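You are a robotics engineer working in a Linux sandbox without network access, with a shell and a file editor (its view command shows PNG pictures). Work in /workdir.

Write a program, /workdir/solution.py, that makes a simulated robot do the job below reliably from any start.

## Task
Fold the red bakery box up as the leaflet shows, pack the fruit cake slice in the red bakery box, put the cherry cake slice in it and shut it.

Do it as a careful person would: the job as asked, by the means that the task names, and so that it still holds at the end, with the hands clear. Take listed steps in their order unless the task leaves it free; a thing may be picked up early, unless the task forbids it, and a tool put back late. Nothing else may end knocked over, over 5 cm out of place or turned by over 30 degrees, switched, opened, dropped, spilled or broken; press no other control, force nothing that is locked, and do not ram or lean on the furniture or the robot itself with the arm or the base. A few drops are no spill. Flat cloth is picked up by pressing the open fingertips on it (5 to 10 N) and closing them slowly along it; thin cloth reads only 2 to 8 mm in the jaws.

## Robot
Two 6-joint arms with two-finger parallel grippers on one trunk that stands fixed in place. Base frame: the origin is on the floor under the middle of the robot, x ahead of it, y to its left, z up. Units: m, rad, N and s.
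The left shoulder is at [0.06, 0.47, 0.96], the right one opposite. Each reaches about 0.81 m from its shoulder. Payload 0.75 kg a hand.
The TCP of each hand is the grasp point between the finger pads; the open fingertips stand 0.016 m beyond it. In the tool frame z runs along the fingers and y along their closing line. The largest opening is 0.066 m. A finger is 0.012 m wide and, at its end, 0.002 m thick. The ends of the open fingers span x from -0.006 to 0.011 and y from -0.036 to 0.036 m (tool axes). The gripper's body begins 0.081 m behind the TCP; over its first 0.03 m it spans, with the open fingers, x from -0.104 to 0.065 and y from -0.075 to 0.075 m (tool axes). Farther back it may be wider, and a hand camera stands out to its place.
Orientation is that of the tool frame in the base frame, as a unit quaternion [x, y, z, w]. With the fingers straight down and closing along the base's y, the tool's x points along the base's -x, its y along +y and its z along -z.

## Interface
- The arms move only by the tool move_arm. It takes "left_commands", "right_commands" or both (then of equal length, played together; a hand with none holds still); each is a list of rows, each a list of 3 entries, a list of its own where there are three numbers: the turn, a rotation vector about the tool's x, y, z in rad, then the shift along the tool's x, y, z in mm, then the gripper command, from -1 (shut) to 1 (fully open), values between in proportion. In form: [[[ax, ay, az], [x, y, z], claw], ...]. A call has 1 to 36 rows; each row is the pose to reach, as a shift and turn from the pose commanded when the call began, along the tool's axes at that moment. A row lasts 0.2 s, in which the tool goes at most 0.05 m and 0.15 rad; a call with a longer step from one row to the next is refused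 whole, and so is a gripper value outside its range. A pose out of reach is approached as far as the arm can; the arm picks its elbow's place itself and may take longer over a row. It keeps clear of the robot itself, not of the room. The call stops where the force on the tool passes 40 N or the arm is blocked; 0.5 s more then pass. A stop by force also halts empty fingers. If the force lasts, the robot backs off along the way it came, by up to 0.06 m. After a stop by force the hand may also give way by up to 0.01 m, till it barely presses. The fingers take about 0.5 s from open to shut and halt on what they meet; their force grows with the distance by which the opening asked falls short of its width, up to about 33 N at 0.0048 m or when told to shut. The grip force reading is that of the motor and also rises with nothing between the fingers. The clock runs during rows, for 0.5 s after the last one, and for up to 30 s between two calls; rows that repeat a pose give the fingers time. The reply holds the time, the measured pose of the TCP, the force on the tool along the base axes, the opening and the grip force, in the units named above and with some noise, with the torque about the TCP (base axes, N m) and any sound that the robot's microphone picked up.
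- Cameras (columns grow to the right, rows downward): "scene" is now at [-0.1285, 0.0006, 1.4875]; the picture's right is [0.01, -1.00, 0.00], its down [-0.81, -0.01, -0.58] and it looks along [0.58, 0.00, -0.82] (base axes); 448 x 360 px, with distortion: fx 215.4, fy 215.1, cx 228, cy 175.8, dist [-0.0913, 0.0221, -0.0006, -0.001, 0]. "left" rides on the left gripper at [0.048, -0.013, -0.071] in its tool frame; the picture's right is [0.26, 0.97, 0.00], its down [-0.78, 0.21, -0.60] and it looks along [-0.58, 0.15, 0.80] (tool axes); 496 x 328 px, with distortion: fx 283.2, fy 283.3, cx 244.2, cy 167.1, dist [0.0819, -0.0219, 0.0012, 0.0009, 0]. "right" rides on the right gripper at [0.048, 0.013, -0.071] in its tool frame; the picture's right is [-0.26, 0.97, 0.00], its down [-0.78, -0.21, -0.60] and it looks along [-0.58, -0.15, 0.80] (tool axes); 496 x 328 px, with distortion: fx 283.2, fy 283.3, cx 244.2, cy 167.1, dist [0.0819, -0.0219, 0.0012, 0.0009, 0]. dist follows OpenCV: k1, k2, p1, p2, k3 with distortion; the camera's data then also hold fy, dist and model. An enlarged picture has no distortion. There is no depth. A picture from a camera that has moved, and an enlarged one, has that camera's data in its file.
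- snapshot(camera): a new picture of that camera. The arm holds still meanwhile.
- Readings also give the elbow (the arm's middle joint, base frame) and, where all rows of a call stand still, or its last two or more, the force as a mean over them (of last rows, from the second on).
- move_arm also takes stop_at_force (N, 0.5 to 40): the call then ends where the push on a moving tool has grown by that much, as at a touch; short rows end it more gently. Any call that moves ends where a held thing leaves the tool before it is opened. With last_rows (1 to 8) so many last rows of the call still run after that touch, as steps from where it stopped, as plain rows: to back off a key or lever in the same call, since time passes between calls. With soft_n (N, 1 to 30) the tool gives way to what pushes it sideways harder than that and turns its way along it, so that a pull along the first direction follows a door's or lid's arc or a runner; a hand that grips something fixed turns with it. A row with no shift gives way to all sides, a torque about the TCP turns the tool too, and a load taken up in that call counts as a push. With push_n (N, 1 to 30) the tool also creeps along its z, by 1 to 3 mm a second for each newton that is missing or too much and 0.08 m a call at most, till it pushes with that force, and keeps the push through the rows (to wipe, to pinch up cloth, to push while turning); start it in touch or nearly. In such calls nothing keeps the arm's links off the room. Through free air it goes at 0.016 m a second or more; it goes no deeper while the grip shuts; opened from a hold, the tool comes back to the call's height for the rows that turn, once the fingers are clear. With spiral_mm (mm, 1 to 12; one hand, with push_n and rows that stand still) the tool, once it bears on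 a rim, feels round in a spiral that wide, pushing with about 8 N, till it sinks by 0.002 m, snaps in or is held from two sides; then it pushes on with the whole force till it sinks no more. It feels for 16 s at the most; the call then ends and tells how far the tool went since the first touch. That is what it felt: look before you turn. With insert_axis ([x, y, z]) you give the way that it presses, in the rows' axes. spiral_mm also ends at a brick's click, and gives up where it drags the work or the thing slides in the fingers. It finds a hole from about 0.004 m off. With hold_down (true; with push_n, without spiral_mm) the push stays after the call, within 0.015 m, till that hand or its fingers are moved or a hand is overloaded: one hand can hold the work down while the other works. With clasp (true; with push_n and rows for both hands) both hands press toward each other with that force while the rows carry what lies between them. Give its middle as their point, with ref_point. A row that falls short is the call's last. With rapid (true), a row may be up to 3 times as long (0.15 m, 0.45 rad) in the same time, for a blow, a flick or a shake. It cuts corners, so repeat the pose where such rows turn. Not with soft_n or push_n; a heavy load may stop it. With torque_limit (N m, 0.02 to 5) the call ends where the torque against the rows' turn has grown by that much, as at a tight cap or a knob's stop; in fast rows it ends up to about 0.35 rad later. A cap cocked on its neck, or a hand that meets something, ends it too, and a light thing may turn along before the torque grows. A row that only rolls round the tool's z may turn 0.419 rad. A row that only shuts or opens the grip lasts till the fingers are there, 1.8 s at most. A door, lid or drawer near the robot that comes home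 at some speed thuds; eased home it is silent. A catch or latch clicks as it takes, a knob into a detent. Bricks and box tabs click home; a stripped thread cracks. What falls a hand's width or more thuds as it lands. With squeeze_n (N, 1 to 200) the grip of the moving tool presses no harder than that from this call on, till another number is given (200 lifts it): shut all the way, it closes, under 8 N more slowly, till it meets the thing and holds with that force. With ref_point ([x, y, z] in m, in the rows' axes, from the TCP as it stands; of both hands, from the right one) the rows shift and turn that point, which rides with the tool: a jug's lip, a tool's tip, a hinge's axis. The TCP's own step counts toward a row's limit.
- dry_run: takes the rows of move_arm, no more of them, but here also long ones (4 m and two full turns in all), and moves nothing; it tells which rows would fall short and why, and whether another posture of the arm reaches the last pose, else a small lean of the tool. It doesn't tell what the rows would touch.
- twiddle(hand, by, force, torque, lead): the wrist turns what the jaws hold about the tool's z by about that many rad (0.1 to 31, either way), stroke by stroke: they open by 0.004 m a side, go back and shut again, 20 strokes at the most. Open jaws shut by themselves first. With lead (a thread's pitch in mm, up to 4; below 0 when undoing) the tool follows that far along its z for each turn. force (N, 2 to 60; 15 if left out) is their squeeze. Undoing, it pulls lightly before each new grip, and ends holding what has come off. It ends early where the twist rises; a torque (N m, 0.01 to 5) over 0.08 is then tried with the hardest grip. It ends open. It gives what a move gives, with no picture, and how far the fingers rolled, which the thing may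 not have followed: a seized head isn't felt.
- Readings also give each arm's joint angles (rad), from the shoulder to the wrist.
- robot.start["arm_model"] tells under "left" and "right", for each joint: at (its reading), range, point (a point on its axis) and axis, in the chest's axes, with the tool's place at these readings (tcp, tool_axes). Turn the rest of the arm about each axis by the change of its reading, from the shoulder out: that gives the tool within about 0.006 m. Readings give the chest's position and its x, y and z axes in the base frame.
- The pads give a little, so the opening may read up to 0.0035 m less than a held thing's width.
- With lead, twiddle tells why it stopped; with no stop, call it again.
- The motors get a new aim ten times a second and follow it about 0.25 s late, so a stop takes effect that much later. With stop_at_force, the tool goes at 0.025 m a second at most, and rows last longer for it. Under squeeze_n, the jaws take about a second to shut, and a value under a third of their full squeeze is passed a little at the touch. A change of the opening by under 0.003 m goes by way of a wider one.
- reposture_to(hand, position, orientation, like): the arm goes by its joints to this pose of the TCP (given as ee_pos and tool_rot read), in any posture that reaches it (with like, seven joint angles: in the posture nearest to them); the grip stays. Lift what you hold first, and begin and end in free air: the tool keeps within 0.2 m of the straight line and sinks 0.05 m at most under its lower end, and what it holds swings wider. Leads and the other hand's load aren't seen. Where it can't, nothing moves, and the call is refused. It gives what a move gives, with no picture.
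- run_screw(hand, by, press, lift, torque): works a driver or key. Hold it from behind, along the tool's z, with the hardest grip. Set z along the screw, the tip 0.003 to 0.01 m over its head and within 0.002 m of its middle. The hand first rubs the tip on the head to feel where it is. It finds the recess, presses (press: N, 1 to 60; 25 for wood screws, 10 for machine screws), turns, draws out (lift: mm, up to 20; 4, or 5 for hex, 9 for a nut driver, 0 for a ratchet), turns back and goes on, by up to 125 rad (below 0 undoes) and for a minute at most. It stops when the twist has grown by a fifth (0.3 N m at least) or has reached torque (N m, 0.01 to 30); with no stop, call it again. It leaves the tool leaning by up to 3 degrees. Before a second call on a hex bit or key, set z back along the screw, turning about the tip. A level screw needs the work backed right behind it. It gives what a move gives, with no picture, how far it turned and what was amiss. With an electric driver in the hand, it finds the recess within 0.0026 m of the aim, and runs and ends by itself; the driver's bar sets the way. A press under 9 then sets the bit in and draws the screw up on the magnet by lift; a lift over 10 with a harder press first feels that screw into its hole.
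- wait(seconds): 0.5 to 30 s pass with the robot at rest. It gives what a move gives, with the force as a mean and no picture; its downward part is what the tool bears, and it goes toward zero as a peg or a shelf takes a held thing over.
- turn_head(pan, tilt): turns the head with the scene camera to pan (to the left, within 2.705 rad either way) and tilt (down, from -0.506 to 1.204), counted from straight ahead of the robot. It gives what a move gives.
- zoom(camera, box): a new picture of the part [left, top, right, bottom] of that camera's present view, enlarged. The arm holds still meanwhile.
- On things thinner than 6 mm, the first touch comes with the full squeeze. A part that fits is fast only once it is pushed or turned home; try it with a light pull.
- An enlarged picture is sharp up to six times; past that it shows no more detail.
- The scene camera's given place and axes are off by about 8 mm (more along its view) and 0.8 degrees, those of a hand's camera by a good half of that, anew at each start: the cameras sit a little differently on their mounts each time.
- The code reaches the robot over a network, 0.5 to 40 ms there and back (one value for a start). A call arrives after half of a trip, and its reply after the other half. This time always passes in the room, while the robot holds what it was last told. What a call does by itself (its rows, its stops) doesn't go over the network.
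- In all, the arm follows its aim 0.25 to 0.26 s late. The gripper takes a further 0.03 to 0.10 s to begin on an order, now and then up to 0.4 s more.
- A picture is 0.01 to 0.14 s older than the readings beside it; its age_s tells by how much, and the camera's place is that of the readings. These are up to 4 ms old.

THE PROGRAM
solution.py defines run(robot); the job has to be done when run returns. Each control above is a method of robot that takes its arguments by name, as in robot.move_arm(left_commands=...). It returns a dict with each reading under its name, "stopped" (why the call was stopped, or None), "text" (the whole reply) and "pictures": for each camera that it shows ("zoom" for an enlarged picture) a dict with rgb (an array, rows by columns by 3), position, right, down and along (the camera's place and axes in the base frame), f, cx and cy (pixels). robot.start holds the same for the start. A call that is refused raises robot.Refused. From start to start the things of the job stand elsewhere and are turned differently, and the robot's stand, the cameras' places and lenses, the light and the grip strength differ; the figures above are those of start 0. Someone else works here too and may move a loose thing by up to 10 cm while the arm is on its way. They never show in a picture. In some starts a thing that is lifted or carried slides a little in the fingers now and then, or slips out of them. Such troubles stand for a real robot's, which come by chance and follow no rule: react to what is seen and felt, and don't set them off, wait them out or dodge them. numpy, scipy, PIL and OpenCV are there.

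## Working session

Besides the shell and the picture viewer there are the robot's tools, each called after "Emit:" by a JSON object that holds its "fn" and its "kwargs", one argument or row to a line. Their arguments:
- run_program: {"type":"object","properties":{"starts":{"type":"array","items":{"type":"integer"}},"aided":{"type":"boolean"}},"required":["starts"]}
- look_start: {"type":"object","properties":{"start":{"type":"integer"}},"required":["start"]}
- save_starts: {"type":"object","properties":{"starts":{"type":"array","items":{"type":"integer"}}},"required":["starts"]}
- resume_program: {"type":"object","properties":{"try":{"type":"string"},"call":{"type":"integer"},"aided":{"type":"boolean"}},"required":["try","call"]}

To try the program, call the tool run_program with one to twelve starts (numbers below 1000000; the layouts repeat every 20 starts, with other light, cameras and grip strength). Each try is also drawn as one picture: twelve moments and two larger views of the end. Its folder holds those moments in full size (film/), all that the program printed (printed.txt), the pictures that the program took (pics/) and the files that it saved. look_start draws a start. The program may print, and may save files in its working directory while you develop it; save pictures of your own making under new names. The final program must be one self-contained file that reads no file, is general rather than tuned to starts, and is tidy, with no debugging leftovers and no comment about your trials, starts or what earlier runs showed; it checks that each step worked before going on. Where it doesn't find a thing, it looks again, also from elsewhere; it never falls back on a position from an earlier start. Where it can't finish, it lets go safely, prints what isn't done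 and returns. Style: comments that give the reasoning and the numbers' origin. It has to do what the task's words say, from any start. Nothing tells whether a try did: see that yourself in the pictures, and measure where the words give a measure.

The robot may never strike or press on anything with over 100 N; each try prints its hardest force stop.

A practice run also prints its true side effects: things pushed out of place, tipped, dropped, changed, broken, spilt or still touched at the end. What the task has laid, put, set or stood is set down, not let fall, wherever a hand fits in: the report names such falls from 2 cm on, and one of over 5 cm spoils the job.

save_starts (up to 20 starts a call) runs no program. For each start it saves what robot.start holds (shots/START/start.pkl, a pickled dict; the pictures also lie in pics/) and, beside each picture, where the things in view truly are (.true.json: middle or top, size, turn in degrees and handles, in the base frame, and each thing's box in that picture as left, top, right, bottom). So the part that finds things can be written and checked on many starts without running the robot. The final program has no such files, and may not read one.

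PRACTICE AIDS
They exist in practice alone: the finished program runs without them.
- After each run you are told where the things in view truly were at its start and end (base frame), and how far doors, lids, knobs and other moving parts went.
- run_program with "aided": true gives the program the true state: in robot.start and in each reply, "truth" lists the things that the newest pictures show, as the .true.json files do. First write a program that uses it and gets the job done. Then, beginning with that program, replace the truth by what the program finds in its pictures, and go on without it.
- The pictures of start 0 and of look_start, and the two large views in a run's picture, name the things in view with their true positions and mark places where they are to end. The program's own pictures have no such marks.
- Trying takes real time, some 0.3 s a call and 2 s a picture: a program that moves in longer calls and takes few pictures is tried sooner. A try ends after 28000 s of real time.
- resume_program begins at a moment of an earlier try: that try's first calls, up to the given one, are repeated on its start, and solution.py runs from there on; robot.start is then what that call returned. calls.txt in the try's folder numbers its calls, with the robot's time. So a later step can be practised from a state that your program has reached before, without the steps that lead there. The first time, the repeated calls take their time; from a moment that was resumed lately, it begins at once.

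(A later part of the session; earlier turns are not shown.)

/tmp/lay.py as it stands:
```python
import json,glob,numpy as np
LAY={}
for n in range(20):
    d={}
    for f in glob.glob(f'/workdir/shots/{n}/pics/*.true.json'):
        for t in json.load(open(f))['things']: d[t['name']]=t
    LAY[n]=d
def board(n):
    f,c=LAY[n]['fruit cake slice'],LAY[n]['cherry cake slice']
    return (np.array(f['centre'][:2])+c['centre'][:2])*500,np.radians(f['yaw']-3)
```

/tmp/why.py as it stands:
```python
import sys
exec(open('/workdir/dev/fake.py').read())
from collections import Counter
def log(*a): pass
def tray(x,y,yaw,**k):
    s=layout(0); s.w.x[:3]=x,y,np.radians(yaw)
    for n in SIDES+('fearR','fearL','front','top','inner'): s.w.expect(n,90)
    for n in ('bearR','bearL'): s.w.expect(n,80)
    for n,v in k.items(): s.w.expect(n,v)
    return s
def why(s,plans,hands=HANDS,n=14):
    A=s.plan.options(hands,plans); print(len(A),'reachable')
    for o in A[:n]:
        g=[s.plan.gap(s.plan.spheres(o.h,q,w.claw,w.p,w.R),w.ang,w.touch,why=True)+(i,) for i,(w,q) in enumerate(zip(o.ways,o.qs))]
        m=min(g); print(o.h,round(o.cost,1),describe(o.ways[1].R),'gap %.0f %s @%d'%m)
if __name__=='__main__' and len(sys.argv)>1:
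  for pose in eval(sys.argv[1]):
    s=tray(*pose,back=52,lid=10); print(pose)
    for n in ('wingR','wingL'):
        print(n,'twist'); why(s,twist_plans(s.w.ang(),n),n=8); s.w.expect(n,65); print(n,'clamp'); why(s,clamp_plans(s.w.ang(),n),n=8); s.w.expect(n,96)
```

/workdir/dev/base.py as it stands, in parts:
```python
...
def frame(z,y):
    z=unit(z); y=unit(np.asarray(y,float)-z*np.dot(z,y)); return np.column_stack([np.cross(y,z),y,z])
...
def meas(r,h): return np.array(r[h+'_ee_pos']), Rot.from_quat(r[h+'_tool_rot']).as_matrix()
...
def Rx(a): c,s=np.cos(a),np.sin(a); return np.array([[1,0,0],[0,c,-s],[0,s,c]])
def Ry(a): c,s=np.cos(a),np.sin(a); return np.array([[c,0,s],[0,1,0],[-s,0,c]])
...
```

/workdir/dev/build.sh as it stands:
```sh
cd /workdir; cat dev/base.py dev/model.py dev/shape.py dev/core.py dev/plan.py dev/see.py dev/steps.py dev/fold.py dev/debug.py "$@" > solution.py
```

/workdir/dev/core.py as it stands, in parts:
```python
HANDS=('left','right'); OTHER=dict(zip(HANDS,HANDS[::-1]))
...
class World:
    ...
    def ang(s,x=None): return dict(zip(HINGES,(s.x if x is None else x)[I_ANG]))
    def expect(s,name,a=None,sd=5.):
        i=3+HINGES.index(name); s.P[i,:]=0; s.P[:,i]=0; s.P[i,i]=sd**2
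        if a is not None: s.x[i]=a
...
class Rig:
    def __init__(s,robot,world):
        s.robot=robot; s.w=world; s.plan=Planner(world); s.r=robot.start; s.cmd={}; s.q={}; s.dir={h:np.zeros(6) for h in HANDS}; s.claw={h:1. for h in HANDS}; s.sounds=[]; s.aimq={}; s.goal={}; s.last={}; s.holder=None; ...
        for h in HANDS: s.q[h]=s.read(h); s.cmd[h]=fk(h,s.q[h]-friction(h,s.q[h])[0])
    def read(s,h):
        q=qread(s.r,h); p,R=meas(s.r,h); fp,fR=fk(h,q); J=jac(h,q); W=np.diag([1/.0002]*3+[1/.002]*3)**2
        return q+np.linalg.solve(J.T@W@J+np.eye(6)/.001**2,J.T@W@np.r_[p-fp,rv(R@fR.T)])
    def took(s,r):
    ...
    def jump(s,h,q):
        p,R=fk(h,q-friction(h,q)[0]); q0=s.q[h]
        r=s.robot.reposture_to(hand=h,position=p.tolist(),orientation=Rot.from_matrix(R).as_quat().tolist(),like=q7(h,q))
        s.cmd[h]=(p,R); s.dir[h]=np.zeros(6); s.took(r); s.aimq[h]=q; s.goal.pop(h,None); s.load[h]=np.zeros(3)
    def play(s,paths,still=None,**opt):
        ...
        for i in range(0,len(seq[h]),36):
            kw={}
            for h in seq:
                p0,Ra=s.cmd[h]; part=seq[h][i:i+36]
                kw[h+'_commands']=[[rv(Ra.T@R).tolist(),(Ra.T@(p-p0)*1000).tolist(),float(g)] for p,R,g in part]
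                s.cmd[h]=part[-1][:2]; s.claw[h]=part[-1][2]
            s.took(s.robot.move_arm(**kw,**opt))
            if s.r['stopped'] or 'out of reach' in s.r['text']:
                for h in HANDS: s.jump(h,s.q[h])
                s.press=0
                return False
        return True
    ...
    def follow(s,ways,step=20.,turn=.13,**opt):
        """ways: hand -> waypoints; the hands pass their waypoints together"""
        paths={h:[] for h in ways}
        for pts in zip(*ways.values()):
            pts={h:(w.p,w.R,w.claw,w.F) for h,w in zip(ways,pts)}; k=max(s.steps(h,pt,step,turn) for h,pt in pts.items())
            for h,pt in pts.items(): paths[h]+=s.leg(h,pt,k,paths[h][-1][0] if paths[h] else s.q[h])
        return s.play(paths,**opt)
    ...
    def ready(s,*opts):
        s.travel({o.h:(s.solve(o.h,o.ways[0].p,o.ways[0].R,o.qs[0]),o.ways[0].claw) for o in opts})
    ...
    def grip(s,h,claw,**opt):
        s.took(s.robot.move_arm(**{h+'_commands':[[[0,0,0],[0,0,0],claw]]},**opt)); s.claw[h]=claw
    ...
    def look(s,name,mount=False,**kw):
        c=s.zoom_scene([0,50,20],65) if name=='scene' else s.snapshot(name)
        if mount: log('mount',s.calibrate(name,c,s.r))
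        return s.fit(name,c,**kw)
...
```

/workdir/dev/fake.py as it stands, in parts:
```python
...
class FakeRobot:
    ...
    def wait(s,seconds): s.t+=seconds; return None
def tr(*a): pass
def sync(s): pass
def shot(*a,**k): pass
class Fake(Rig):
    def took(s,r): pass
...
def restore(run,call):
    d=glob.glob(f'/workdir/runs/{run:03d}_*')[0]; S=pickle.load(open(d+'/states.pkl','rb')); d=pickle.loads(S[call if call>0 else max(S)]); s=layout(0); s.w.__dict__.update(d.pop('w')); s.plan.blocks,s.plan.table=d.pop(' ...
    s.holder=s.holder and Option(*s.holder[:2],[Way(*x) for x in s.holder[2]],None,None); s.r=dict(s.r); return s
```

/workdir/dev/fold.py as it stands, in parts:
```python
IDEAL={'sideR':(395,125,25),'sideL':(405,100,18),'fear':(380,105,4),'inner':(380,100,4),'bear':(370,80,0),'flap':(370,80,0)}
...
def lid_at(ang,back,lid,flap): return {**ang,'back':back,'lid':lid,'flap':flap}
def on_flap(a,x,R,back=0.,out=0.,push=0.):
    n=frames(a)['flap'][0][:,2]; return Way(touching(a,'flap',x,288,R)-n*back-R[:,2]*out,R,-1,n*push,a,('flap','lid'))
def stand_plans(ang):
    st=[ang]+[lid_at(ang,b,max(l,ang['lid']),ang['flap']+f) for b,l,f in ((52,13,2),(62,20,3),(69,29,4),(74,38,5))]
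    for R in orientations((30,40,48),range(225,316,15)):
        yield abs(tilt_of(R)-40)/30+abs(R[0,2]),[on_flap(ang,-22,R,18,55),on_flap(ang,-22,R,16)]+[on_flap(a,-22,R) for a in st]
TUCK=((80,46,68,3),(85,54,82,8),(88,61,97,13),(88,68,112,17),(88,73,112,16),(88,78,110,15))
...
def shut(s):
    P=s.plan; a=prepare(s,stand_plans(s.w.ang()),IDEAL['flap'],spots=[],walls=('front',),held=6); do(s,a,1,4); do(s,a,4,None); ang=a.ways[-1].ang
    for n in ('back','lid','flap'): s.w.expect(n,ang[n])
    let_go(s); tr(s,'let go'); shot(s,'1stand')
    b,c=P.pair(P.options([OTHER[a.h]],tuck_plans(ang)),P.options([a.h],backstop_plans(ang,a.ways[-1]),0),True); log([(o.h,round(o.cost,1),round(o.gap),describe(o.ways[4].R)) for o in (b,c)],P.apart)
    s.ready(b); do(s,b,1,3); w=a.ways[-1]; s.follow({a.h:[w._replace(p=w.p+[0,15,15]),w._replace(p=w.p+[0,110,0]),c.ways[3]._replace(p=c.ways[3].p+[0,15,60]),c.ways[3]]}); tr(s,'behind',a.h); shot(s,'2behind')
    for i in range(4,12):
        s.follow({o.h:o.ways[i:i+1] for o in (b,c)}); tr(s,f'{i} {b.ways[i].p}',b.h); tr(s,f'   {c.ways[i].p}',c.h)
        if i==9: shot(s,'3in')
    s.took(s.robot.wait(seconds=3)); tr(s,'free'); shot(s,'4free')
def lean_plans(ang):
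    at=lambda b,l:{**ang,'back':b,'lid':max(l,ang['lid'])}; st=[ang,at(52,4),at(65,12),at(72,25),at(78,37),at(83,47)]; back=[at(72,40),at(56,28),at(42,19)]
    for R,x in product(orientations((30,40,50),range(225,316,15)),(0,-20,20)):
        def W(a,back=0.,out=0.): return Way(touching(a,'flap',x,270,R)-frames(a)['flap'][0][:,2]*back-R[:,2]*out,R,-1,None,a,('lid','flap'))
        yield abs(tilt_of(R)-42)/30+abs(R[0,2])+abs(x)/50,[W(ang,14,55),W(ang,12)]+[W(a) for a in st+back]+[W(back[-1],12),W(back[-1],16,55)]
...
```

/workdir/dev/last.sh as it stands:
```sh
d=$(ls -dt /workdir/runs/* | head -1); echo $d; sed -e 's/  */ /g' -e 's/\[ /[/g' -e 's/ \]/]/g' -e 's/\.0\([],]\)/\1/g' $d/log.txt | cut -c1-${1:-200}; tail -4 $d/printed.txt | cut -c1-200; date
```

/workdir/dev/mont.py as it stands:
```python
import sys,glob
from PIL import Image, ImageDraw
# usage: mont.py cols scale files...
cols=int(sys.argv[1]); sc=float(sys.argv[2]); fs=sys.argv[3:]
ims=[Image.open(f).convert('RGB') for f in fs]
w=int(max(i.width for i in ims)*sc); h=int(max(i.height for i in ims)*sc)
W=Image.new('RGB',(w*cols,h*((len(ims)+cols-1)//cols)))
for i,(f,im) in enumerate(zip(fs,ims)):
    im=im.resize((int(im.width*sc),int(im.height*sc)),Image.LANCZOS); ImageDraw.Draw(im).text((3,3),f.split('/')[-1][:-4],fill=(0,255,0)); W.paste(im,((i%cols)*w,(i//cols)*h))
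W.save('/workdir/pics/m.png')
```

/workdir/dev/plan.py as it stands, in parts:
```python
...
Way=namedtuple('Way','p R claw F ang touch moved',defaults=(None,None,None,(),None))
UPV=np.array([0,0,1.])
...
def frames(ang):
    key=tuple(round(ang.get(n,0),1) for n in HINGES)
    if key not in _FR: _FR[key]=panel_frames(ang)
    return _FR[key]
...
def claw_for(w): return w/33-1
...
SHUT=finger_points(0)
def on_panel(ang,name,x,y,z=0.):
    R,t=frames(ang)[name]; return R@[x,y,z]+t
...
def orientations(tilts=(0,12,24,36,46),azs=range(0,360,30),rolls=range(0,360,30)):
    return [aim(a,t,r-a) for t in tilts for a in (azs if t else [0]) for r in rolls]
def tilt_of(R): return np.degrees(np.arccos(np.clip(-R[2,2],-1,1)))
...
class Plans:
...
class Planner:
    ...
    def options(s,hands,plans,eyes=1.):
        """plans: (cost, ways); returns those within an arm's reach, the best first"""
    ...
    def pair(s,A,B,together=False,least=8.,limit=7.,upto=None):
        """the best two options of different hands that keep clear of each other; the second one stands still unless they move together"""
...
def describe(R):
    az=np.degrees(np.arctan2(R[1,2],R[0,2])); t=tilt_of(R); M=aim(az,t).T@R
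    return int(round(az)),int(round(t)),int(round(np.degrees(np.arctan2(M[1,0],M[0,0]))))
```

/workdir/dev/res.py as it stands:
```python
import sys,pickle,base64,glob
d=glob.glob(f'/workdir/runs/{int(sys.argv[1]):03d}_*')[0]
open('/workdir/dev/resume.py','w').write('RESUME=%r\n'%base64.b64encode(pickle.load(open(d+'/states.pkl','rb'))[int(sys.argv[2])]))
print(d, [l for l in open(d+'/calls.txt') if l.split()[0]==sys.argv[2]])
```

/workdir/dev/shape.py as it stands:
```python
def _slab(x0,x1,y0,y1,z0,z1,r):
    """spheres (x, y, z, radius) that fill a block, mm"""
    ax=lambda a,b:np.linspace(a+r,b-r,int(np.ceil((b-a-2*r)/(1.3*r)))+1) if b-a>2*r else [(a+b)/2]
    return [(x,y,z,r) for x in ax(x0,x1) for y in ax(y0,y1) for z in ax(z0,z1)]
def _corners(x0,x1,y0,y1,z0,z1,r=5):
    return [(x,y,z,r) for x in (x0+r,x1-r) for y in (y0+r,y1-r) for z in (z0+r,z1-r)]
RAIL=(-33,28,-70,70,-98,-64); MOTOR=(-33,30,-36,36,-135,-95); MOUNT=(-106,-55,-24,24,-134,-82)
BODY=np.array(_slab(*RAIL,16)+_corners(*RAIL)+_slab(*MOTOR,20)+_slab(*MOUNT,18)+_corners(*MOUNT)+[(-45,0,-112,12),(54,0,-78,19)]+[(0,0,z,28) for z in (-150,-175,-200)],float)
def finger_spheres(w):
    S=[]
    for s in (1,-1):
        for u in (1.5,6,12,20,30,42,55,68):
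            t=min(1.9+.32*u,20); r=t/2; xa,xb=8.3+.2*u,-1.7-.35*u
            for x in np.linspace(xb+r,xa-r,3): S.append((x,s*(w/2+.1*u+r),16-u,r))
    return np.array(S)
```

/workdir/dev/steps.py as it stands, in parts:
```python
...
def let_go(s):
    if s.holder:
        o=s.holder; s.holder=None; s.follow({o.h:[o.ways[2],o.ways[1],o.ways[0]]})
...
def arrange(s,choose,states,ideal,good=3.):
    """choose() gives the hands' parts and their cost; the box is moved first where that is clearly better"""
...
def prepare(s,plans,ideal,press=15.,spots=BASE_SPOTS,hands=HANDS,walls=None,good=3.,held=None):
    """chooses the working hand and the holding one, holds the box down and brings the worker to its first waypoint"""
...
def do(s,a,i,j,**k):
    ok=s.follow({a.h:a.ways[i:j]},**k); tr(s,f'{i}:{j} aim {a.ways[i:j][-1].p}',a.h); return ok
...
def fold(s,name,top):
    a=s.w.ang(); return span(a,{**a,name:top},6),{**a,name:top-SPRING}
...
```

View /workdir/pics/m.png

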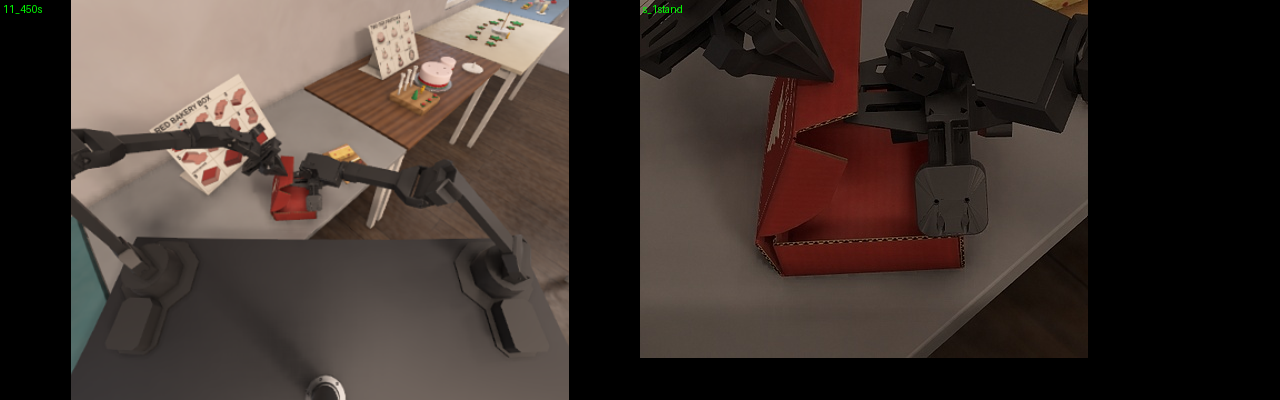

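```bash
cd /workdir; python - <<'EOF'
s=open('dev/fold.py').read()
i=s.index('def stand_plans'); j=s.index('TUCK=')
s=s[:i]+'''def stand_states(ang):
    return [ang]*3+[lid_at(ang,b,max(l,ang['lid']),ang['flap']+f) for b,l,f in ((52,13,3),(64,19,6),(72,25,8))+((78,32,9),)*4]
def stand_plans(st):
    for R in orientations((30,40,48),range(225,316,15)):
        yield abs(tilt_of(R)-40)/30+abs(R[0,2]),[on_flap(st[0],-22,R,18,55),on_flap(st[0],-22,R,16)]+[on_flap(a,-22,R) for a in st[2:]]
def steady_plans(st):
    """the jaws hold the front wall till the lid stands, and lean out from under the flap as they leave"""
    for x,slant,flip,keep in product((0,-12,12),range(-30,31,10),(1,-1),(0,1)):
        def W(lean,w,y,z,F=None):
            R=Rx(np.radians(lean))@frame(-UPV,[0,flip,0])@Ry(np.radians(slant*flip*(keep or not lean)))
            return Way(np.array([x,y,z]),R,claw_for(w),F,None,('front','top','inner','fearL','fearR'))
        ways=[W(0,36,-70.6,88),W(0,36,-70.6,33)]+[W(0,0,-70.6,33,-UPV*8)]*5+[W(8,40,-68,35),W(32,44,-70,55),W(36,44,-108,100)]
        yield abs(slant)/40+abs(x)/60,[w._replace(ang=a) for w,a in zip(ways,st)]
'''+s[j:]
s=s.replace("""    P=s.plan; a=prepare(s,stand_plans(s.w.ang()),IDEAL['flap'],spots=[],walls=('front',),held=6); do(s,a,1,4); do(s,a,4,None); ang=a.ways[-1].ang
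""","""    P=s.plan; st=stand_states(s.w.ang()); A,B=Plans(stand_plans(st)),Plans(steady_plans(st)); ang=st[-1]
    def choose(): pair=P.pair(P.options(HANDS,A),P.options(HANDS,B,0),True); return P.cost,pair
    a,b=arrange(s,choose,st[2:],IDEAL['flap'],4.); log('shut',[(o.h,round(o.cost,1),round(o.gap),describe(o.ways[1].R)) for o in (a,b)],P.apart); let_go(s); s.ready(a,b); s.look(a.h); s.look(b.h)
    do(s,b,1,2); s.grip(b.h,-1); do(s,b,2,3); do(s,a,1,7); do(s,b,7,None)
""").replace("let_go(s); tr(s,'let go'); shot(s,'1stand')","shot(s,'1stand')")
open('dev/fold.py','w').write(s)
s=open('dev/core.py').read()
s=s.replace("""                for h in HANDS: s.jump(h,s.q[h])
""","""                for h in HANDS:
                    try: s.jump(h,s.q[h])
                    except s.robot.Refused: s.cmd[h]=meas(s.r,h); s.aimq[h]=s.q[h]; s.goal.pop(h,None); s.load[h]=np.zeros(3)
""")
open('dev/core.py','w').write(s)
EOF
cat > /tmp/a.py <<'EOF'
exec(open('/tmp/why.py').read())
def log(*a): print(*a)
s=restore(64,256); print({k:round(v) for k,v in s.w.ang().items()}); why(s,steady_plans(stand_states(s.w.ang())),['right'],8); shut(s)
EOF
OMP_NUM_THREADS=1 python /tmp/a.py; sed -n 253,258p runs/064_start0/calls.txt
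```

```text
{'sideR': 89, 'sideL': 89, 'fearR': 90, 'fearL': 90, 'bearR': 85, 'bearL': 84, 'front': 90, 'top': 73, 'inner': 106, 'back': 38, 'lid': 10, 'wingR': 97, 'wingL': 98, 'flap': 52}
10 reachable
right 1.4 (0, 20, 0) gap 8 wingL @6
right 1.6 (0, 10, 0) gap 13 wingL @6
right 1.6 (0, 20, 0) gap 11 wingL @6
right 1.7 (0, 30, 0) gap 12 wingL @6
right 1.7 (0, 10, 0) gap 24 wingL @6
right 1.8 (0, 30, 0) gap 13 wingL @6
right 2.0 (0, 10, 0) gap 13 wingL @6
right 2.1 (0, 10, 0) gap 24 wingL @6
shut [('left', np.float64(0.4), 40, (-90, 40, -90)), ('right', np.float64(1.6), 13, (0, 10, 0))] 43.571859281322105
[('right', np.float64(2.9), 7, (90, 46, 120)), ('left', np.float64(0.9), 15, (-90, 35, -120))] 24.3921494556475
253 431.6 s move_arm
254 431.6 s snapshot
255 431.7 s zoom
256 438.3 s move_arm
257 438.3 s snapshot
258 438.4 s snapshot
```

```bash
cd /workdir; python dev/res.py 64 255; cat > dev/e1.py <<'EOF'
def test(s):
    sync(s); shut(s)
EOF
sh dev/build.sh dev/resume.py dev/e1.py
```

```text
/workdir/runs/064_start0 ['255 431.7 s zoom\n']
```

Emit:
{"fn": "resume_program", "kwargs": {
  "try": "064_start0",
  "call": 255,
  "aided": true
}}

```text
start 0: the program ran to its end; ended at 465 s after 24 calls; force stops 0; side effects: none; picture: runs/065_start0/film.png
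truly, at the start (base frame, m): red bakery box middle [0.351, 0.151, 0.741], turned 32.0 degrees; fruit cake slice middle [0.536, -0.107, 0.76], turned -56.0 degrees; red bakery box inside top [0.35, 0.153, 0.743], turned 32.0 degrees; cherry cake slice middle [0.613, -0.061, 0.76], turned -63.0 degrees; red bakery box back wall middle [0.298, 0.236, 0.741], turned to -0.0 degrees (shut 90.0, open 0.0); red bakery box left side middle [0.264, 0.097, 0.741], turned to -0.0 degrees (shut 90.0, open 0.0); red bakery box left back ear middle [0.212, 0.182, 0.741], turned to 0.0 degrees (shut 90.0, open 0.0); red bakery box front wall middle [0.404, 0.067, 0.741], turned to -0.0 degrees (shut 90.0, open 0.0); red bakery box right side middle [0.438, 0.205, 0.741], turned to -0.0 degrees (shut 90.0, open 0.0); red bakery box right back ear middle [0.385, 0.29, 0.741], turned to 0.0 degrees (shut 90.0, open 0.0); red bakery box left front ear middle [0.317, 0.013, 0.741], turned to -0.0 degrees (shut 90.0, open 0.0); red bakery box wall top middle [0.419, 0.042, 0.741], turned to -0.0 degrees (shut 90.0, open 0.0); red bakery box lid middle [0.248, 0.316, 0.741], turned to 0.0 degrees (shut 90.0, open 0.0); red bakery box right front ear middle [0.49, 0.12, 0.741], turned to -0.0 degrees (shut 90.0, open 0.0); red bakery box inner wall middle [0.434, 0.018, 0.741], turned to 0.0 degrees (shut 90.0, open 0.0); red bakery box right lid wing middle [0.324, 0.367, 0.741], turned to 0.0 degrees (shut 90.0, open 0.0)
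truly, at the end (base frame, m): red bakery box middle [0.363, 0.062, 0.741], turned -1.0 degrees; fruit cake slice middle [0.536, -0.108, 0.76], turned -56.0 degrees; red bakery box inside top [0.363, 0.063, 0.743], turned -1.0 degrees; cherry cake slice middle [0.613, -0.062, 0.76], turned -63.0 degrees; red bakery box lid middle [0.365, 0.191, 0.845], turned to 27.0 degrees (shut 90.0, open 0.0); red bakery box wall top middle [0.362, -0.009, 0.794], turned to 73.4 degrees (shut 90.0, open 0.0); red bakery box right front ear middle [0.41, -0.01, 0.767], turned to 89.6 degrees (shut 90.0, open 0.0); red bakery box right lid wing middle [0.435, 0.172, 0.853], turned to 97.1 degrees (shut 90.0, open 0.0); red bakery box inner wall middle [0.362, -0.006, 0.769], turned to 105.4 degrees (shut 90.0, open 0.0); red bakery box front wall middle [0.362, -0.013, 0.767], turned to 89.7 degrees (shut 90.0, open 0.0); red bakery box left lid wing middle [0.296, 0.174, 0.853], turned to 97.6 degrees (shut 90.0, open 0.0); red bakery box lid flap middle [0.366, 0.195, 0.925], turned to 62.1 degrees (shut 90.0, open 0.0); red bakery box back wall middle [0.365, 0.153, 0.76], turned to 46.3 degrees (shut 90.0, open 0.0); red bakery box right side middle [0.44, 0.06, 0.767], turned to 89.1 degrees (shut 90.0, open 0.0); red bakery box left front ear middle [0.314, -0.009, 0.768], turned to 89.6 degrees (shut 90.0, open 0.0); red bakery box right back ear middle [0.413, 0.133, 0.767], turned to 86.0 degrees (shut 90.0, open 0.0)
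truly, parts that move: red bakery box back wall turns from 90 (shut) to 0 (open) degrees: -0 at the start, -0.1 to 91 on the way, 46.3 at the end; red bakery box left side turns from 90 (shut) to 0 (open) degrees: -0 at the start, -0 to 88.7 on the way, 88.5 at the end; red bakery box left back ear turns from 90 (shut) to 0 (open) degrees: 0 at the start, 0 to 100.7 on the way, 85.7 at the end; red bakery box front wall turns from 90 (shut) to 0 (open) degrees: -0 at the start, -0 to 90.5 on the way, 89.7 at the end; red bakery box right side turns from 90 (shut) to 0 (open) degrees: -0 at the start, -0 to 89.3 on the way, 89.1 at the end; red bakery box right back ear turns from 90 (shut) to 0 (open) degrees: 0 at the start, 0 to 101.1 on the way, 86 at the end; red bakery box left front ear turns from 90 (shut) to 0 (open) degrees: -0 at the start, -0 to 89.6 on the way, 89.6 at the end; red bakery box wall top turns from 90 (shut) to 0 (open) degrees: -0 at the start, -0 to 77.9 on the way, 73.4 at the end
```

```bash
cd /workdir; sh dev/last.sh; d=$(ls -dt runs/* | head -1); python dev/mont.py 4 1 $d/s_*.jpg
```

```text
/workdir/runs/065_start0
shut [('left', np.float64(0.4), 40, (-90, 40, -90)), ('right', np.float64(1.6), 13, (0, 10, 0))] 43.571859281322105
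#259 1:2 aim [-12. -70.6 33.] sideR=89 sideL=89 fearR=90 bearR=85 bearL=84 front=90 top=73 inner=106 back=38 lid=10 wingL=98 flap=52 <375 112 3 t0> [-12.6 -70.4 33.9] F[3 4 4] w36.2
#261 2:3 aim [-12. -70.6 33.] <375 114 3 t0> [-12.2 -70.2 32.7] F[8 18 14] w8.6
#262 1:7 aim [-22. 13.3 187.6] bearL=89 back=81 lid=28 wingR=97 flap=71 [-22.6 12. 184.7] F[-10 8 2] w0.0
#263 7:None aim [-12 -108 100] [-12.5 -107.9 99.7] F[10 13 -5] w44.6
[('right', np.float64(2.9), 7, (90, 46, 120)), ('left', np.float64(0.9), 15, (-90, 35, -120))] 24.3921494556475
#266 1:3 aim [22. 13.7 190.] fearL=90 bearR=89 flap=68 [23.1 13. 200.5] F[8 11 4] w0.0
#267 behind lid=24 flap=61 [-0.3 99.4 25.3] F[-9 5 5] w0.0
#269 4 [22. -23.2 161.1] back=90 lid=34 flap=75 <377 115 3 t0> [22.6 -23.2 162.7] F[14 18 -2] w0.0
#269 [0. 87.7 28.] [-0. 88.4 25.6] F[-9 6 6] w0.0
#270 5 [22. -45.6 128.2] lid=48 flap=90 <374 116 3 t0> [19.5 -41.9 130.1] F[14 13 -2] w0.0
#270 [0. 83.3 28.] [-1.2 82.3 25.5] F[-10 10 6] w0.0
#271 6 [22. -55.2 102.3] back=81 lid=56 flap=121 <368 103 1 t0> [10.9 -42.7 104.] F[2 -1 6] w0.0
#271 [0. 80.6 28.] [-4.1 74.2 26.1] F[-10 8 5] w0.0
#272 7 [22. -55.4 84.2] bearR=87 bearL=86 back=55 lid=29 <363 63 -1 t0> [0.6 -30.7 95.] F[-1 -1 5] w0.0
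#272 [0. 80.6 28.] [-8.2 67. 28.3] F[-8 5 0] w0.0
#273 8 [22. -57.9 72.6] <363 62 -1 t0> [2. -34.4 84.1] F[2 2 5] w0.0
#273 [0. 80.6 28.] [-7.6 67.4 28.5] F[0 0 0] w0.0
#274 9 [22. -60.1 60.9] [3.6 -37.3 72.4] F[2 2 4] w0.0
#274 [0. 80.6 28.] [-6.4 68.7 28.1] F[0 0 0] w0.0
#276 10 [22. -70.8 63.4] back=49 [23.6 -69.1 65.] F[12 13 -9] w0.0
#276 [0. 86.9 28.] [-2.2 87.2 24.] F[10 -5 -9] w0.0
#277 11 [22. -113.9 96.9] back=46 lid=27 flap=62 [22.8 -113.4 96.7] F[12 12 -8] w0.0
#277 [0. 103.9 88.] [-1.3 103.7 84.8] F[11 -5 -8] w0.0
#278 free 
54 464.7 {'move_arm': [17, 46], 'snapshot': [2, 2], 'zoom': [4, 4], 'wait': [1, 3]}
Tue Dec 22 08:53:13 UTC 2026
```

```bash
cd /workdir; python - <<'EOF'
s=open('dev/fold.py').read()
i=s.index('def stand_plans'); j=s.index('def steady_plans')
s=s[:i]+'''def stand_plans(st):
    for R,x in product(orientations((30,40,48),range(210,316,15)),(-30,0,30)):
        yield abs(tilt_of(R)-40)/30+abs(R[0,2])/2+abs(x)/100,[on_flap(st[0],x,R,18,55),on_flap(st[0],x,R,16)]+[on_flap(a,x,R) for a in st[2:]]
'''+s[j:]
i=s.index('TUCK='); j=s.index('def lean_plans')
s=s[:i]+'''TUCK=((86,36,75,1),(88,48,88,3),(88,58,100,4),(88,66,112,5),(88,72,114,5),(88,78,112,5))
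def tuck_plans(ang):
    """the front finger presses the flap in while the rear one brings the lid down"""
    st=[lid_at(ang,*x[:3]) for x in TUCK]; touch=('flap','lid','top','front','inner')
    for x,slant,lean,flip in product((-25,0,25),range(-30,31,10),(18,26),(1,-1)):
        tool=lambda lean:Rx(np.radians(lean))@frame(-UPV,[0,flip,0])@Ry(np.radians(slant*flip)); R=tool(lean); rear=R[:,1]*flip
        def W(a,push=0.,up=0.): return Way(on_panel(a,'flap',x,288,-CARD/2-1)+rear*16+UPV*up,R,claw_for(32),frames(a)['flap'][0][:,2]*push,a,touch)
        def E(a,z,push=0.): return Way(np.array([x,-28,z])-tool(10)[:,1]*flip*30,tool(10),claw_for(60),-UPV*push,a,touch)
        shut=lid_at(ang,90,90,90)
        yield abs(slant)/40+abs(x)/60,[W(ang,0,45),W(ang,0,14),W(ang,1),W(ang,1)]+[W(a,k[3]) for a,k in zip(st,TUCK)]+[E(lid_at(ang,88,79,92),76,2),E(shut,54,8),E(shut,110)]
def backstop_plans(st):
    for R in orientations((15,25,35),range(225,316,15)):
        P=SHUT@R.T; y=75.5-P[P[:,2]<26,1].min(); W=lambda a,back=0.,up=0.,push=0.:Way(np.array([0,y+back+51*np.cos(np.radians(a['back'])),28+up]),R,-1,np.array([0,-push,0]),a,('back','lid'))
        yield abs(tilt_of(R)-25)/30+abs(R[0,2]),[W(st[0],30,50)]*3+[W(st[3],8)]+[W(a,push=2) for a in st[4:-1]]+[W(st[-1],25,60)]
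def shut(s):
    P=s.plan; st=stand_states(s.w.ang()); ang=st[-1]; T=list(tuck_plans(ang)); plans=[Plans(x) for x in (stand_plans(st),steady_plans(st),T,backstop_plans([w.ang for w in T[0][1]]))]
    def choose():
        A,B,T,C=[P.options(HANDS,x,.3) for x in plans]; t,a=P.pair(T,A,upto=3); cost=P.cost; b=P.pair([a],B,True)[1]; cost+=P.cost-a.cost; c=P.pair([t],C,True)[1]; return (cost+P.cost-t.cost)/2,(a,b,t,c)
    a,b,t,c=arrange(s,choose,st[2:],IDEAL['flap'],4.); log('shut',[(o.h,float(round(o.cost,1)),round(o.gap),describe(o.ways[1].R),o.ways[2].p[0]) for o in (a,b,t,c)]); let_go(s); s.ready(a,b); s.look(a.h); s.look(b.h)
    do(s,b,1,2); s.grip(b.h,-1); do(s,b,2,3); do(s,a,1,7); do(s,b,7,None)
    for n in ('back','lid','flap'): s.w.expect(n,ang[n])
    s.ready(t); do(s,t,1,3); w=a.ways[-1]; s.follow({a.h:[w._replace(p=w.p-w.R[:,2]*35)]}); s.ready(c); do(s,c,3,4); shot(s,'2behind')
    for i in range(4,13):
        s.follow({o.h:o.ways[i:i+1] for o in (t,c)}); tr(s,f'{i} {t.ways[i].p}',t.h); tr(s,f'   {c.ways[i].p}',c.h)
        if i in (7,9): shot(s,f'3in{i}')
    s.took(s.robot.wait(seconds=3)); tr(s,'free'); shot(s,'4free')
'''+s[j:]
open('dev/fold.py','w').write(s)
EOF
cat > /tmp/a.py <<'EOF'
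exec(open('/tmp/why.py').read())
def log(*a): print(*a)
s=restore(64,256); why(s,tuck_plans(stand_states(s.w.ang())[-1]),['right'],8); shut(s)
EOF
OMP_NUM_THREADS=1 python /tmp/a.py
```

```text
3 reachable
right 2.8 (37, 39, -136) gap 8 trunk @11
right 2.9 (37, 39, -136) gap 17 wingL @7
right 3.0 (37, 39, 44) gap 14 fearL @9
shut [('left', 0.8, 26, (-150, 40, -120), np.float64(30.0)), ('right', 1.7, 13, (0, 10, 0), np.float64(-12.0)), ('right', 2.9, 17, (37, 39, -136), np.float64(0.0)), ('left', 1.0, 12, (-105, 25, -165), np.float64(0.0))]
```

```bash
cd /workdir; sh dev/build.sh dev/resume.py dev/e1.py
```

```text
(no output)
```

Emit:
{"fn": "resume_program", "kwargs": {
  "try": "064_start0",
  "call": 255,
  "aided": true
}}

```text
start 0: the program ran to its end; ended at 474 s after 27 calls; force stops 0; side effects: none; picture: runs/066_start0/film.png
truly, at the start (base frame, m): red bakery box middle [0.351, 0.151, 0.741], turned 32.0 degrees; fruit cake slice middle [0.536, -0.107, 0.76], turned -56.0 degrees; red bakery box inside top [0.35, 0.153, 0.743], turned 32.0 degrees; cherry cake slice middle [0.613, -0.061, 0.76], turned -63.0 degrees; red bakery box back wall middle [0.298, 0.236, 0.741], turned to -0.0 degrees (shut 90.0, open 0.0); red bakery box left side middle [0.264, 0.097, 0.741], turned to -0.0 degrees (shut 90.0, open 0.0); red bakery box left back ear middle [0.212, 0.182, 0.741], turned to 0.0 degrees (shut 90.0, open 0.0); red bakery box front wall middle [0.404, 0.067, 0.741], turned to -0.0 degrees (shut 90.0, open 0.0); red bakery box right side middle [0.438, 0.205, 0.741], turned to -0.0 degrees (shut 90.0, open 0.0); red bakery box right back ear middle [0.385, 0.29, 0.741], turned to 0.0 degrees (shut 90.0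, open 0.0); red bakery box left front ear middle [0.317, 0.013, 0.741], turned to -0.0 degrees (shut 90.0, open 0.0); red bakery box wall top middle [0.419, 0.042, 0.741], turned to -0.0 degrees (shut 90.0, open 0.0); red bakery box lid middle [0.248, 0.316, 0.741], turned to 0.0 degrees (shut 90.0, open 0.0); red bakery box right front ear middle [0.49, 0.12, 0.741], turned to -0.0 degrees (shut 90.0, open 0.0); red bakery box inner wall middle [0.434, 0.018, 0.741], turned to 0.0 degrees (shut 90.0, open 0.0); red bakery box right lid wing middle [0.324, 0.367, 0.741], turned to 0.0 degrees (shut 90.0, open 0.0)
truly, at the end (base frame, m): red bakery box middle [0.376, 0.099, 0.741], turned 2.0 degrees; fruit cake slice middle [0.536, -0.108, 0.76], turned -56.0 degrees; red bakery box inside top [0.376, 0.101, 0.743], turned 2.0 degrees; cherry cake slice middle [0.613, -0.062, 0.76], turned -63.0 degrees; red bakery box wall top middle [0.379, 0.029, 0.793], turned to 74.4 degrees (shut 90.0, open 0.0); red bakery box lid flap middle [0.379, 0.038, 0.79], turned to 92.0 degrees (shut 90.0, open 0.0); red bakery box lid middle [0.376, 0.108, 0.802], turned to 85.2 degrees (shut 90.0, open 0.0); red bakery box back wall middle [0.373, 0.175, 0.767], turned to 86.9 degrees (shut 90.0, open 0.0); red bakery box inner wall middle [0.379, 0.032, 0.769], turned to 104.5 degrees (shut 90.0, open 0.0); red bakery box front wall middle [0.379, 0.025, 0.767], turned to 89.7 degrees (shut 90.0, open 0.0); red bakery box left back ear middle [0.325, 0.168, 0.768], turned to 89.3 degrees (shut 90.0, open 0.0); red bakery box right back ear middle [0.421, 0.172, 0.767], turned to 89.4 degrees (shut 90.0, open 0.0); red bakery box left front ear middle [0.331, 0.027, 0.768],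 turned to 89.6 degrees (shut 90.0, open 0.0); red bakery box left lid wing middle [0.306, 0.099, 0.783], turned to 97.0 degrees (shut 90.0, open 0.0); red bakery box right lid wing middle [0.446, 0.105, 0.783], turned to 96.6 degrees (shut 90.0, open 0.0); red bakery box left side middle [0.299, 0.096, 0.767], turned to 88.6 degrees (shut 90.0, open 0.0)
truly, parts that move: red bakery box back wall turns from 90 (shut) to 0 (open) degrees: -0 at the start, -0 to 90.5 on the way, 86.9 at the end; red bakery box left side turns from 90 (shut) to 0 (open) degrees: -0 at the start, -0 to 88.6 on the way, 88.6 at the end; red bakery box left back ear turns from 90 (shut) to 0 (open) degrees: 0 at the start, 0 to 90 on the way, 89.3 at the end; red bakery box front wall turns from 90 (shut) to 0 (open) degrees: -0 at the start, -0 to 90.6 on the way, 89.7 at the end; red bakery box right side turns from 90 (shut) to 0 (open) degrees: -0 at the start, -0 to 89.1 on the way, 89.1 at the end; red bakery box right back ear turns from 90 (shut) to 0 (open) degrees: 0 at the start, 0 to 90 on the way, 89.4 at the end; red bakery box left front ear turns from 90 (shut) to 0 (open) degrees: -0 at the start, -0 to 90.2 on the way, 89.6 at the end; red bakery box wall top turns from 90 (shut) to 0 (open) degrees: -0 at the start, -0 to 74.4 on the way, 74.4 at the end
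```

```bash
cd /workdir; sh dev/last.sh; d=$(ls -dt runs/* | head -1); python dev/mont.py 4 1 $d/s_*.jpg
```

```text
/workdir/runs/066_start0
shut [('left', 0.8, 26, (-150, 40, -120), np.float64(30.0)), ('right', 1.7, 13, (0, 10, 0), np.float64(-12.0)), ('right', 2.9, 17, (37, 39, -136), np.float64(0.0)), ('left', 1, 12, (-105, 25, -165), n
#259 1:2 aim [-12. -70.6 33.] sideR=89 sideL=89 fearL=90 bearR=85 bearL=84 front=90 top=73 inner=106 back=38 lid=10 wingR=97 flap=52 <375 112 3 t0> [-11.9 -70.5 34.2] F[2 4 5] w36.2
#261 2:3 aim [-12. -70.6 33.] <375 113 3 t0> [-11.5 -71. 33.3] F[0 2 12] w8.5
#262 1:7 aim [30. 13.6 189.4] bearL=89 back=85 lid=27 wingL=98 flap=56 [30.1 13.7 187.2] F[-18 11 0] w0.0
#263 7:None aim [-12 -108 100] bearR=89 [-11.7 -108. 99.6] F[10 12 -6] w44.6
#265 1:3 aim [0. 27.7 194.7] back=82 lid=31 flap=64 [0.5 28.4 191.3] F[9 28 5] w32.0
#268 3:4 aim [0. 98.9 28.] flap=62 [0.6 98.7 26.6] F[-9 6 6] w0.0
#270 4 [0. -5.6 171.8] back=90 lid=35 [-0.1 -2.9 176.1] F[8 21 1] w32.0
#270 [0. 83.8 28.] [-0.2 81.7 26.2] F[-9 7 6] w0.0
#271 5 [0. -28.7 140.1] back=88 lid=52 flap=75 <376 113 3 t0> [0.9 -26.4 146.] F[7 16 0] w32.2
#271 [0. 82.1 28.] [0.1 82.1 25.6] F[-10 10 5] w0.0
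#272 6 [0. -36.6 115.2] back=86 lid=66 flap=95 <377 112 4 t0> [1.7 -36.8 119.2] F[0 -4 9] w32.6
#272 [0. 82.1 28.] [0.2 82.2 25.6] F[-10 12 7] w0.0
#273 7 [0. -38.1 95.6] lid=74 flap=117 [1.6 -39.6 99.1] F[2 -4 8] w33.2
#273 [0. 82.1 28.] [0.4 82.4 25.6] F[-10 12 6] w0.0
#275 8 [0. -40.3 82.] flap=124 <376 111 3 t0> [-0.2 -37.4 85.6] F[2 0 6] w29.8
#275 [0. 82.1 28.] [0.2 81.8 25.7] F[-9 8 6] w0.0
#276 9 [0. -42.8 68.2] lid=79 <375 111 3 t0> [-1.5 -37.2 73.3] F[2 0 6] w35.0
#276 [0. 82.1 28.] [0.1 81.2 25.5] F[-8 8 5] w0.0
#278 10 [0. -57.5 70.8] lid=81 flap=93 <377 100 2 t0> [-1.3 -55. 70.7] F[-6 -17 3] w60.4
#278 [0. 82.1 28.] [-0.4 79.6 25.8] F[-7 5 4] w0.0
#279 11 [0. -57.5 48.8] lid=85 <377 101 3 t0> [-1.3 -53. 63.2] F[-2 2 22] w60.7
#279 [0. 80.3 28.] [-0. 78.4 26.4] F[-10 7 5] w0.0
#280 12 [0. -57.5 104.8] <376 99 2 t0> [-2. -55.1 106.5] F[0 1 -7] w60.5
#280 [0. 105.3 88.] [-1.2 105.3 85.] F[11 -6 -7] w0.0
#281 free 
67 474.4 {'move_arm': [20, 56], 'snapshot': [2, 2], 'zoom': [4, 4], 'wait': [1, 3]}
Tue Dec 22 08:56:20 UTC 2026
```

View /workdir/pics/m.png

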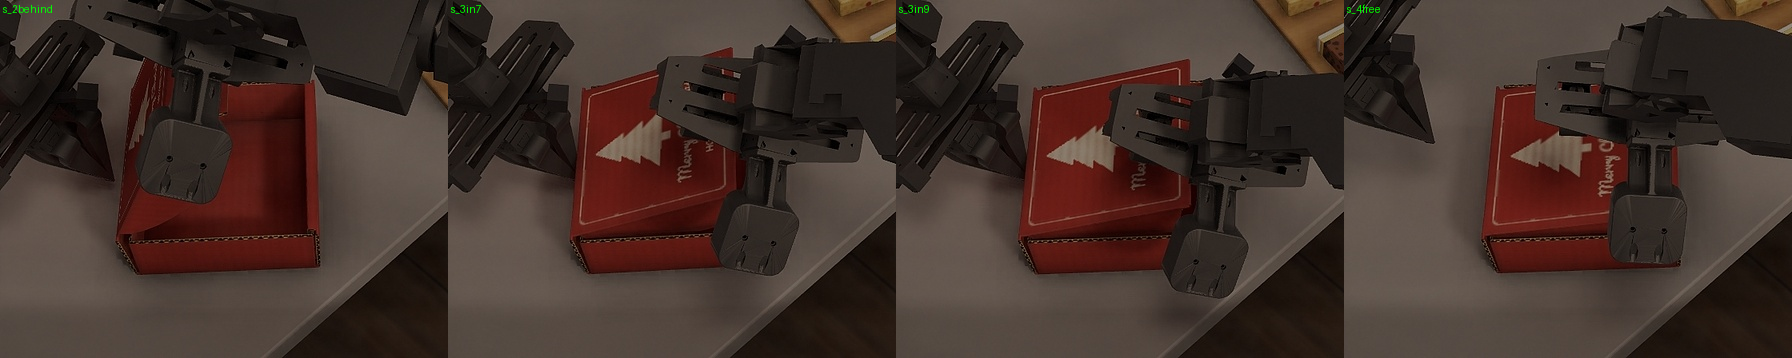

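```bash
cd /workdir; python - <<'EOF'
exec(open('/tmp/lay.py').read())
for n in range(20):
    o=[]
    for k in ('fruit','cherry'):
        t=LAY[n][k+' cake slice']; d=np.array(t['centre'][:2])-[.06,-.47]; e=np.array(t['centre'][:2])-[.06,.47]
        o.append('%.0f off%4.0f (L %.0f)'%(np.linalg.norm(d)*1000,(t['yaw']+90-np.degrees(np.arctan2(d[1],d[0]))+90)%180-90,np.linalg.norm(e)*1000))
    print(n,*o,LAY[n]['cherry cake slice']['size'])
EOF
```

```text
0 599 off  -3 (L 748) 688 off  -9 (L 767) [0.1, 0.048, 0.02]
1 589 off  -8 (L 675) 677 off -14 (L 690) [0.1, 0.048, 0.02]
2 598 off  -0 (L 653) 688 off  -7 (L 653) [0.1, 0.048, 0.02]
3 614 off -17 (L 693) 699 off -21 (L 725) [0.1, 0.048, 0.02]
4 361 off -50 (L 849) 422 off -47 (L 920) [0.1, 0.048, 0.02]
5 609 off  13 (L 729) 698 off   5 (L 721) [0.1, 0.048, 0.02]
6 606 off -23 (L 715) 689 off -26 (L 758) [0.1, 0.048, 0.02]
7 570 off   5 (L 737) 660 off  -3 (L 739) [0.1, 0.048, 0.02]
8 614 off  -8 (L 727) 703 off -14 (L 753) [0.1, 0.048, 0.02]
9 597 off  -8 (L 742) 686 off -14 (L 766) [0.1, 0.048, 0.02]
10 330 off -27 (L 843) 410 off -28 (L 883) [0.1, 0.048, 0.02]
11 576 off   0 (L 704) 666 off  -6 (L 707) [0.1, 0.048, 0.02]
12 591 off  -9 (L 735) 679 off -14 (L 759) [0.1, 0.048, 0.02]
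13 576 off  25 (L 745) 660 off  16 (L 717) [0.1, 0.048, 0.02]
14 591 off  16 (L 761) 679 off   7 (L 750) [0.1, 0.048, 0.02]
15 537 off   1 (L 749) 628 off  -6 (L 754) [0.1, 0.048, 0.02]
16 616 off   3 (L 787) 706 off  -4 (L 803) [0.1, 0.048, 0.02]
17 332 off -31 (L 840) 409 off -31 (L 886) [0.1, 0.048, 0.02]
18 578 off   5 (L 706) 668 off  -3 (L 704) [0.1, 0.048, 0.02]
19 403 off -11 (L 880) 491 off -15 (L 914) [0.1, 0.048, 0.02]
```

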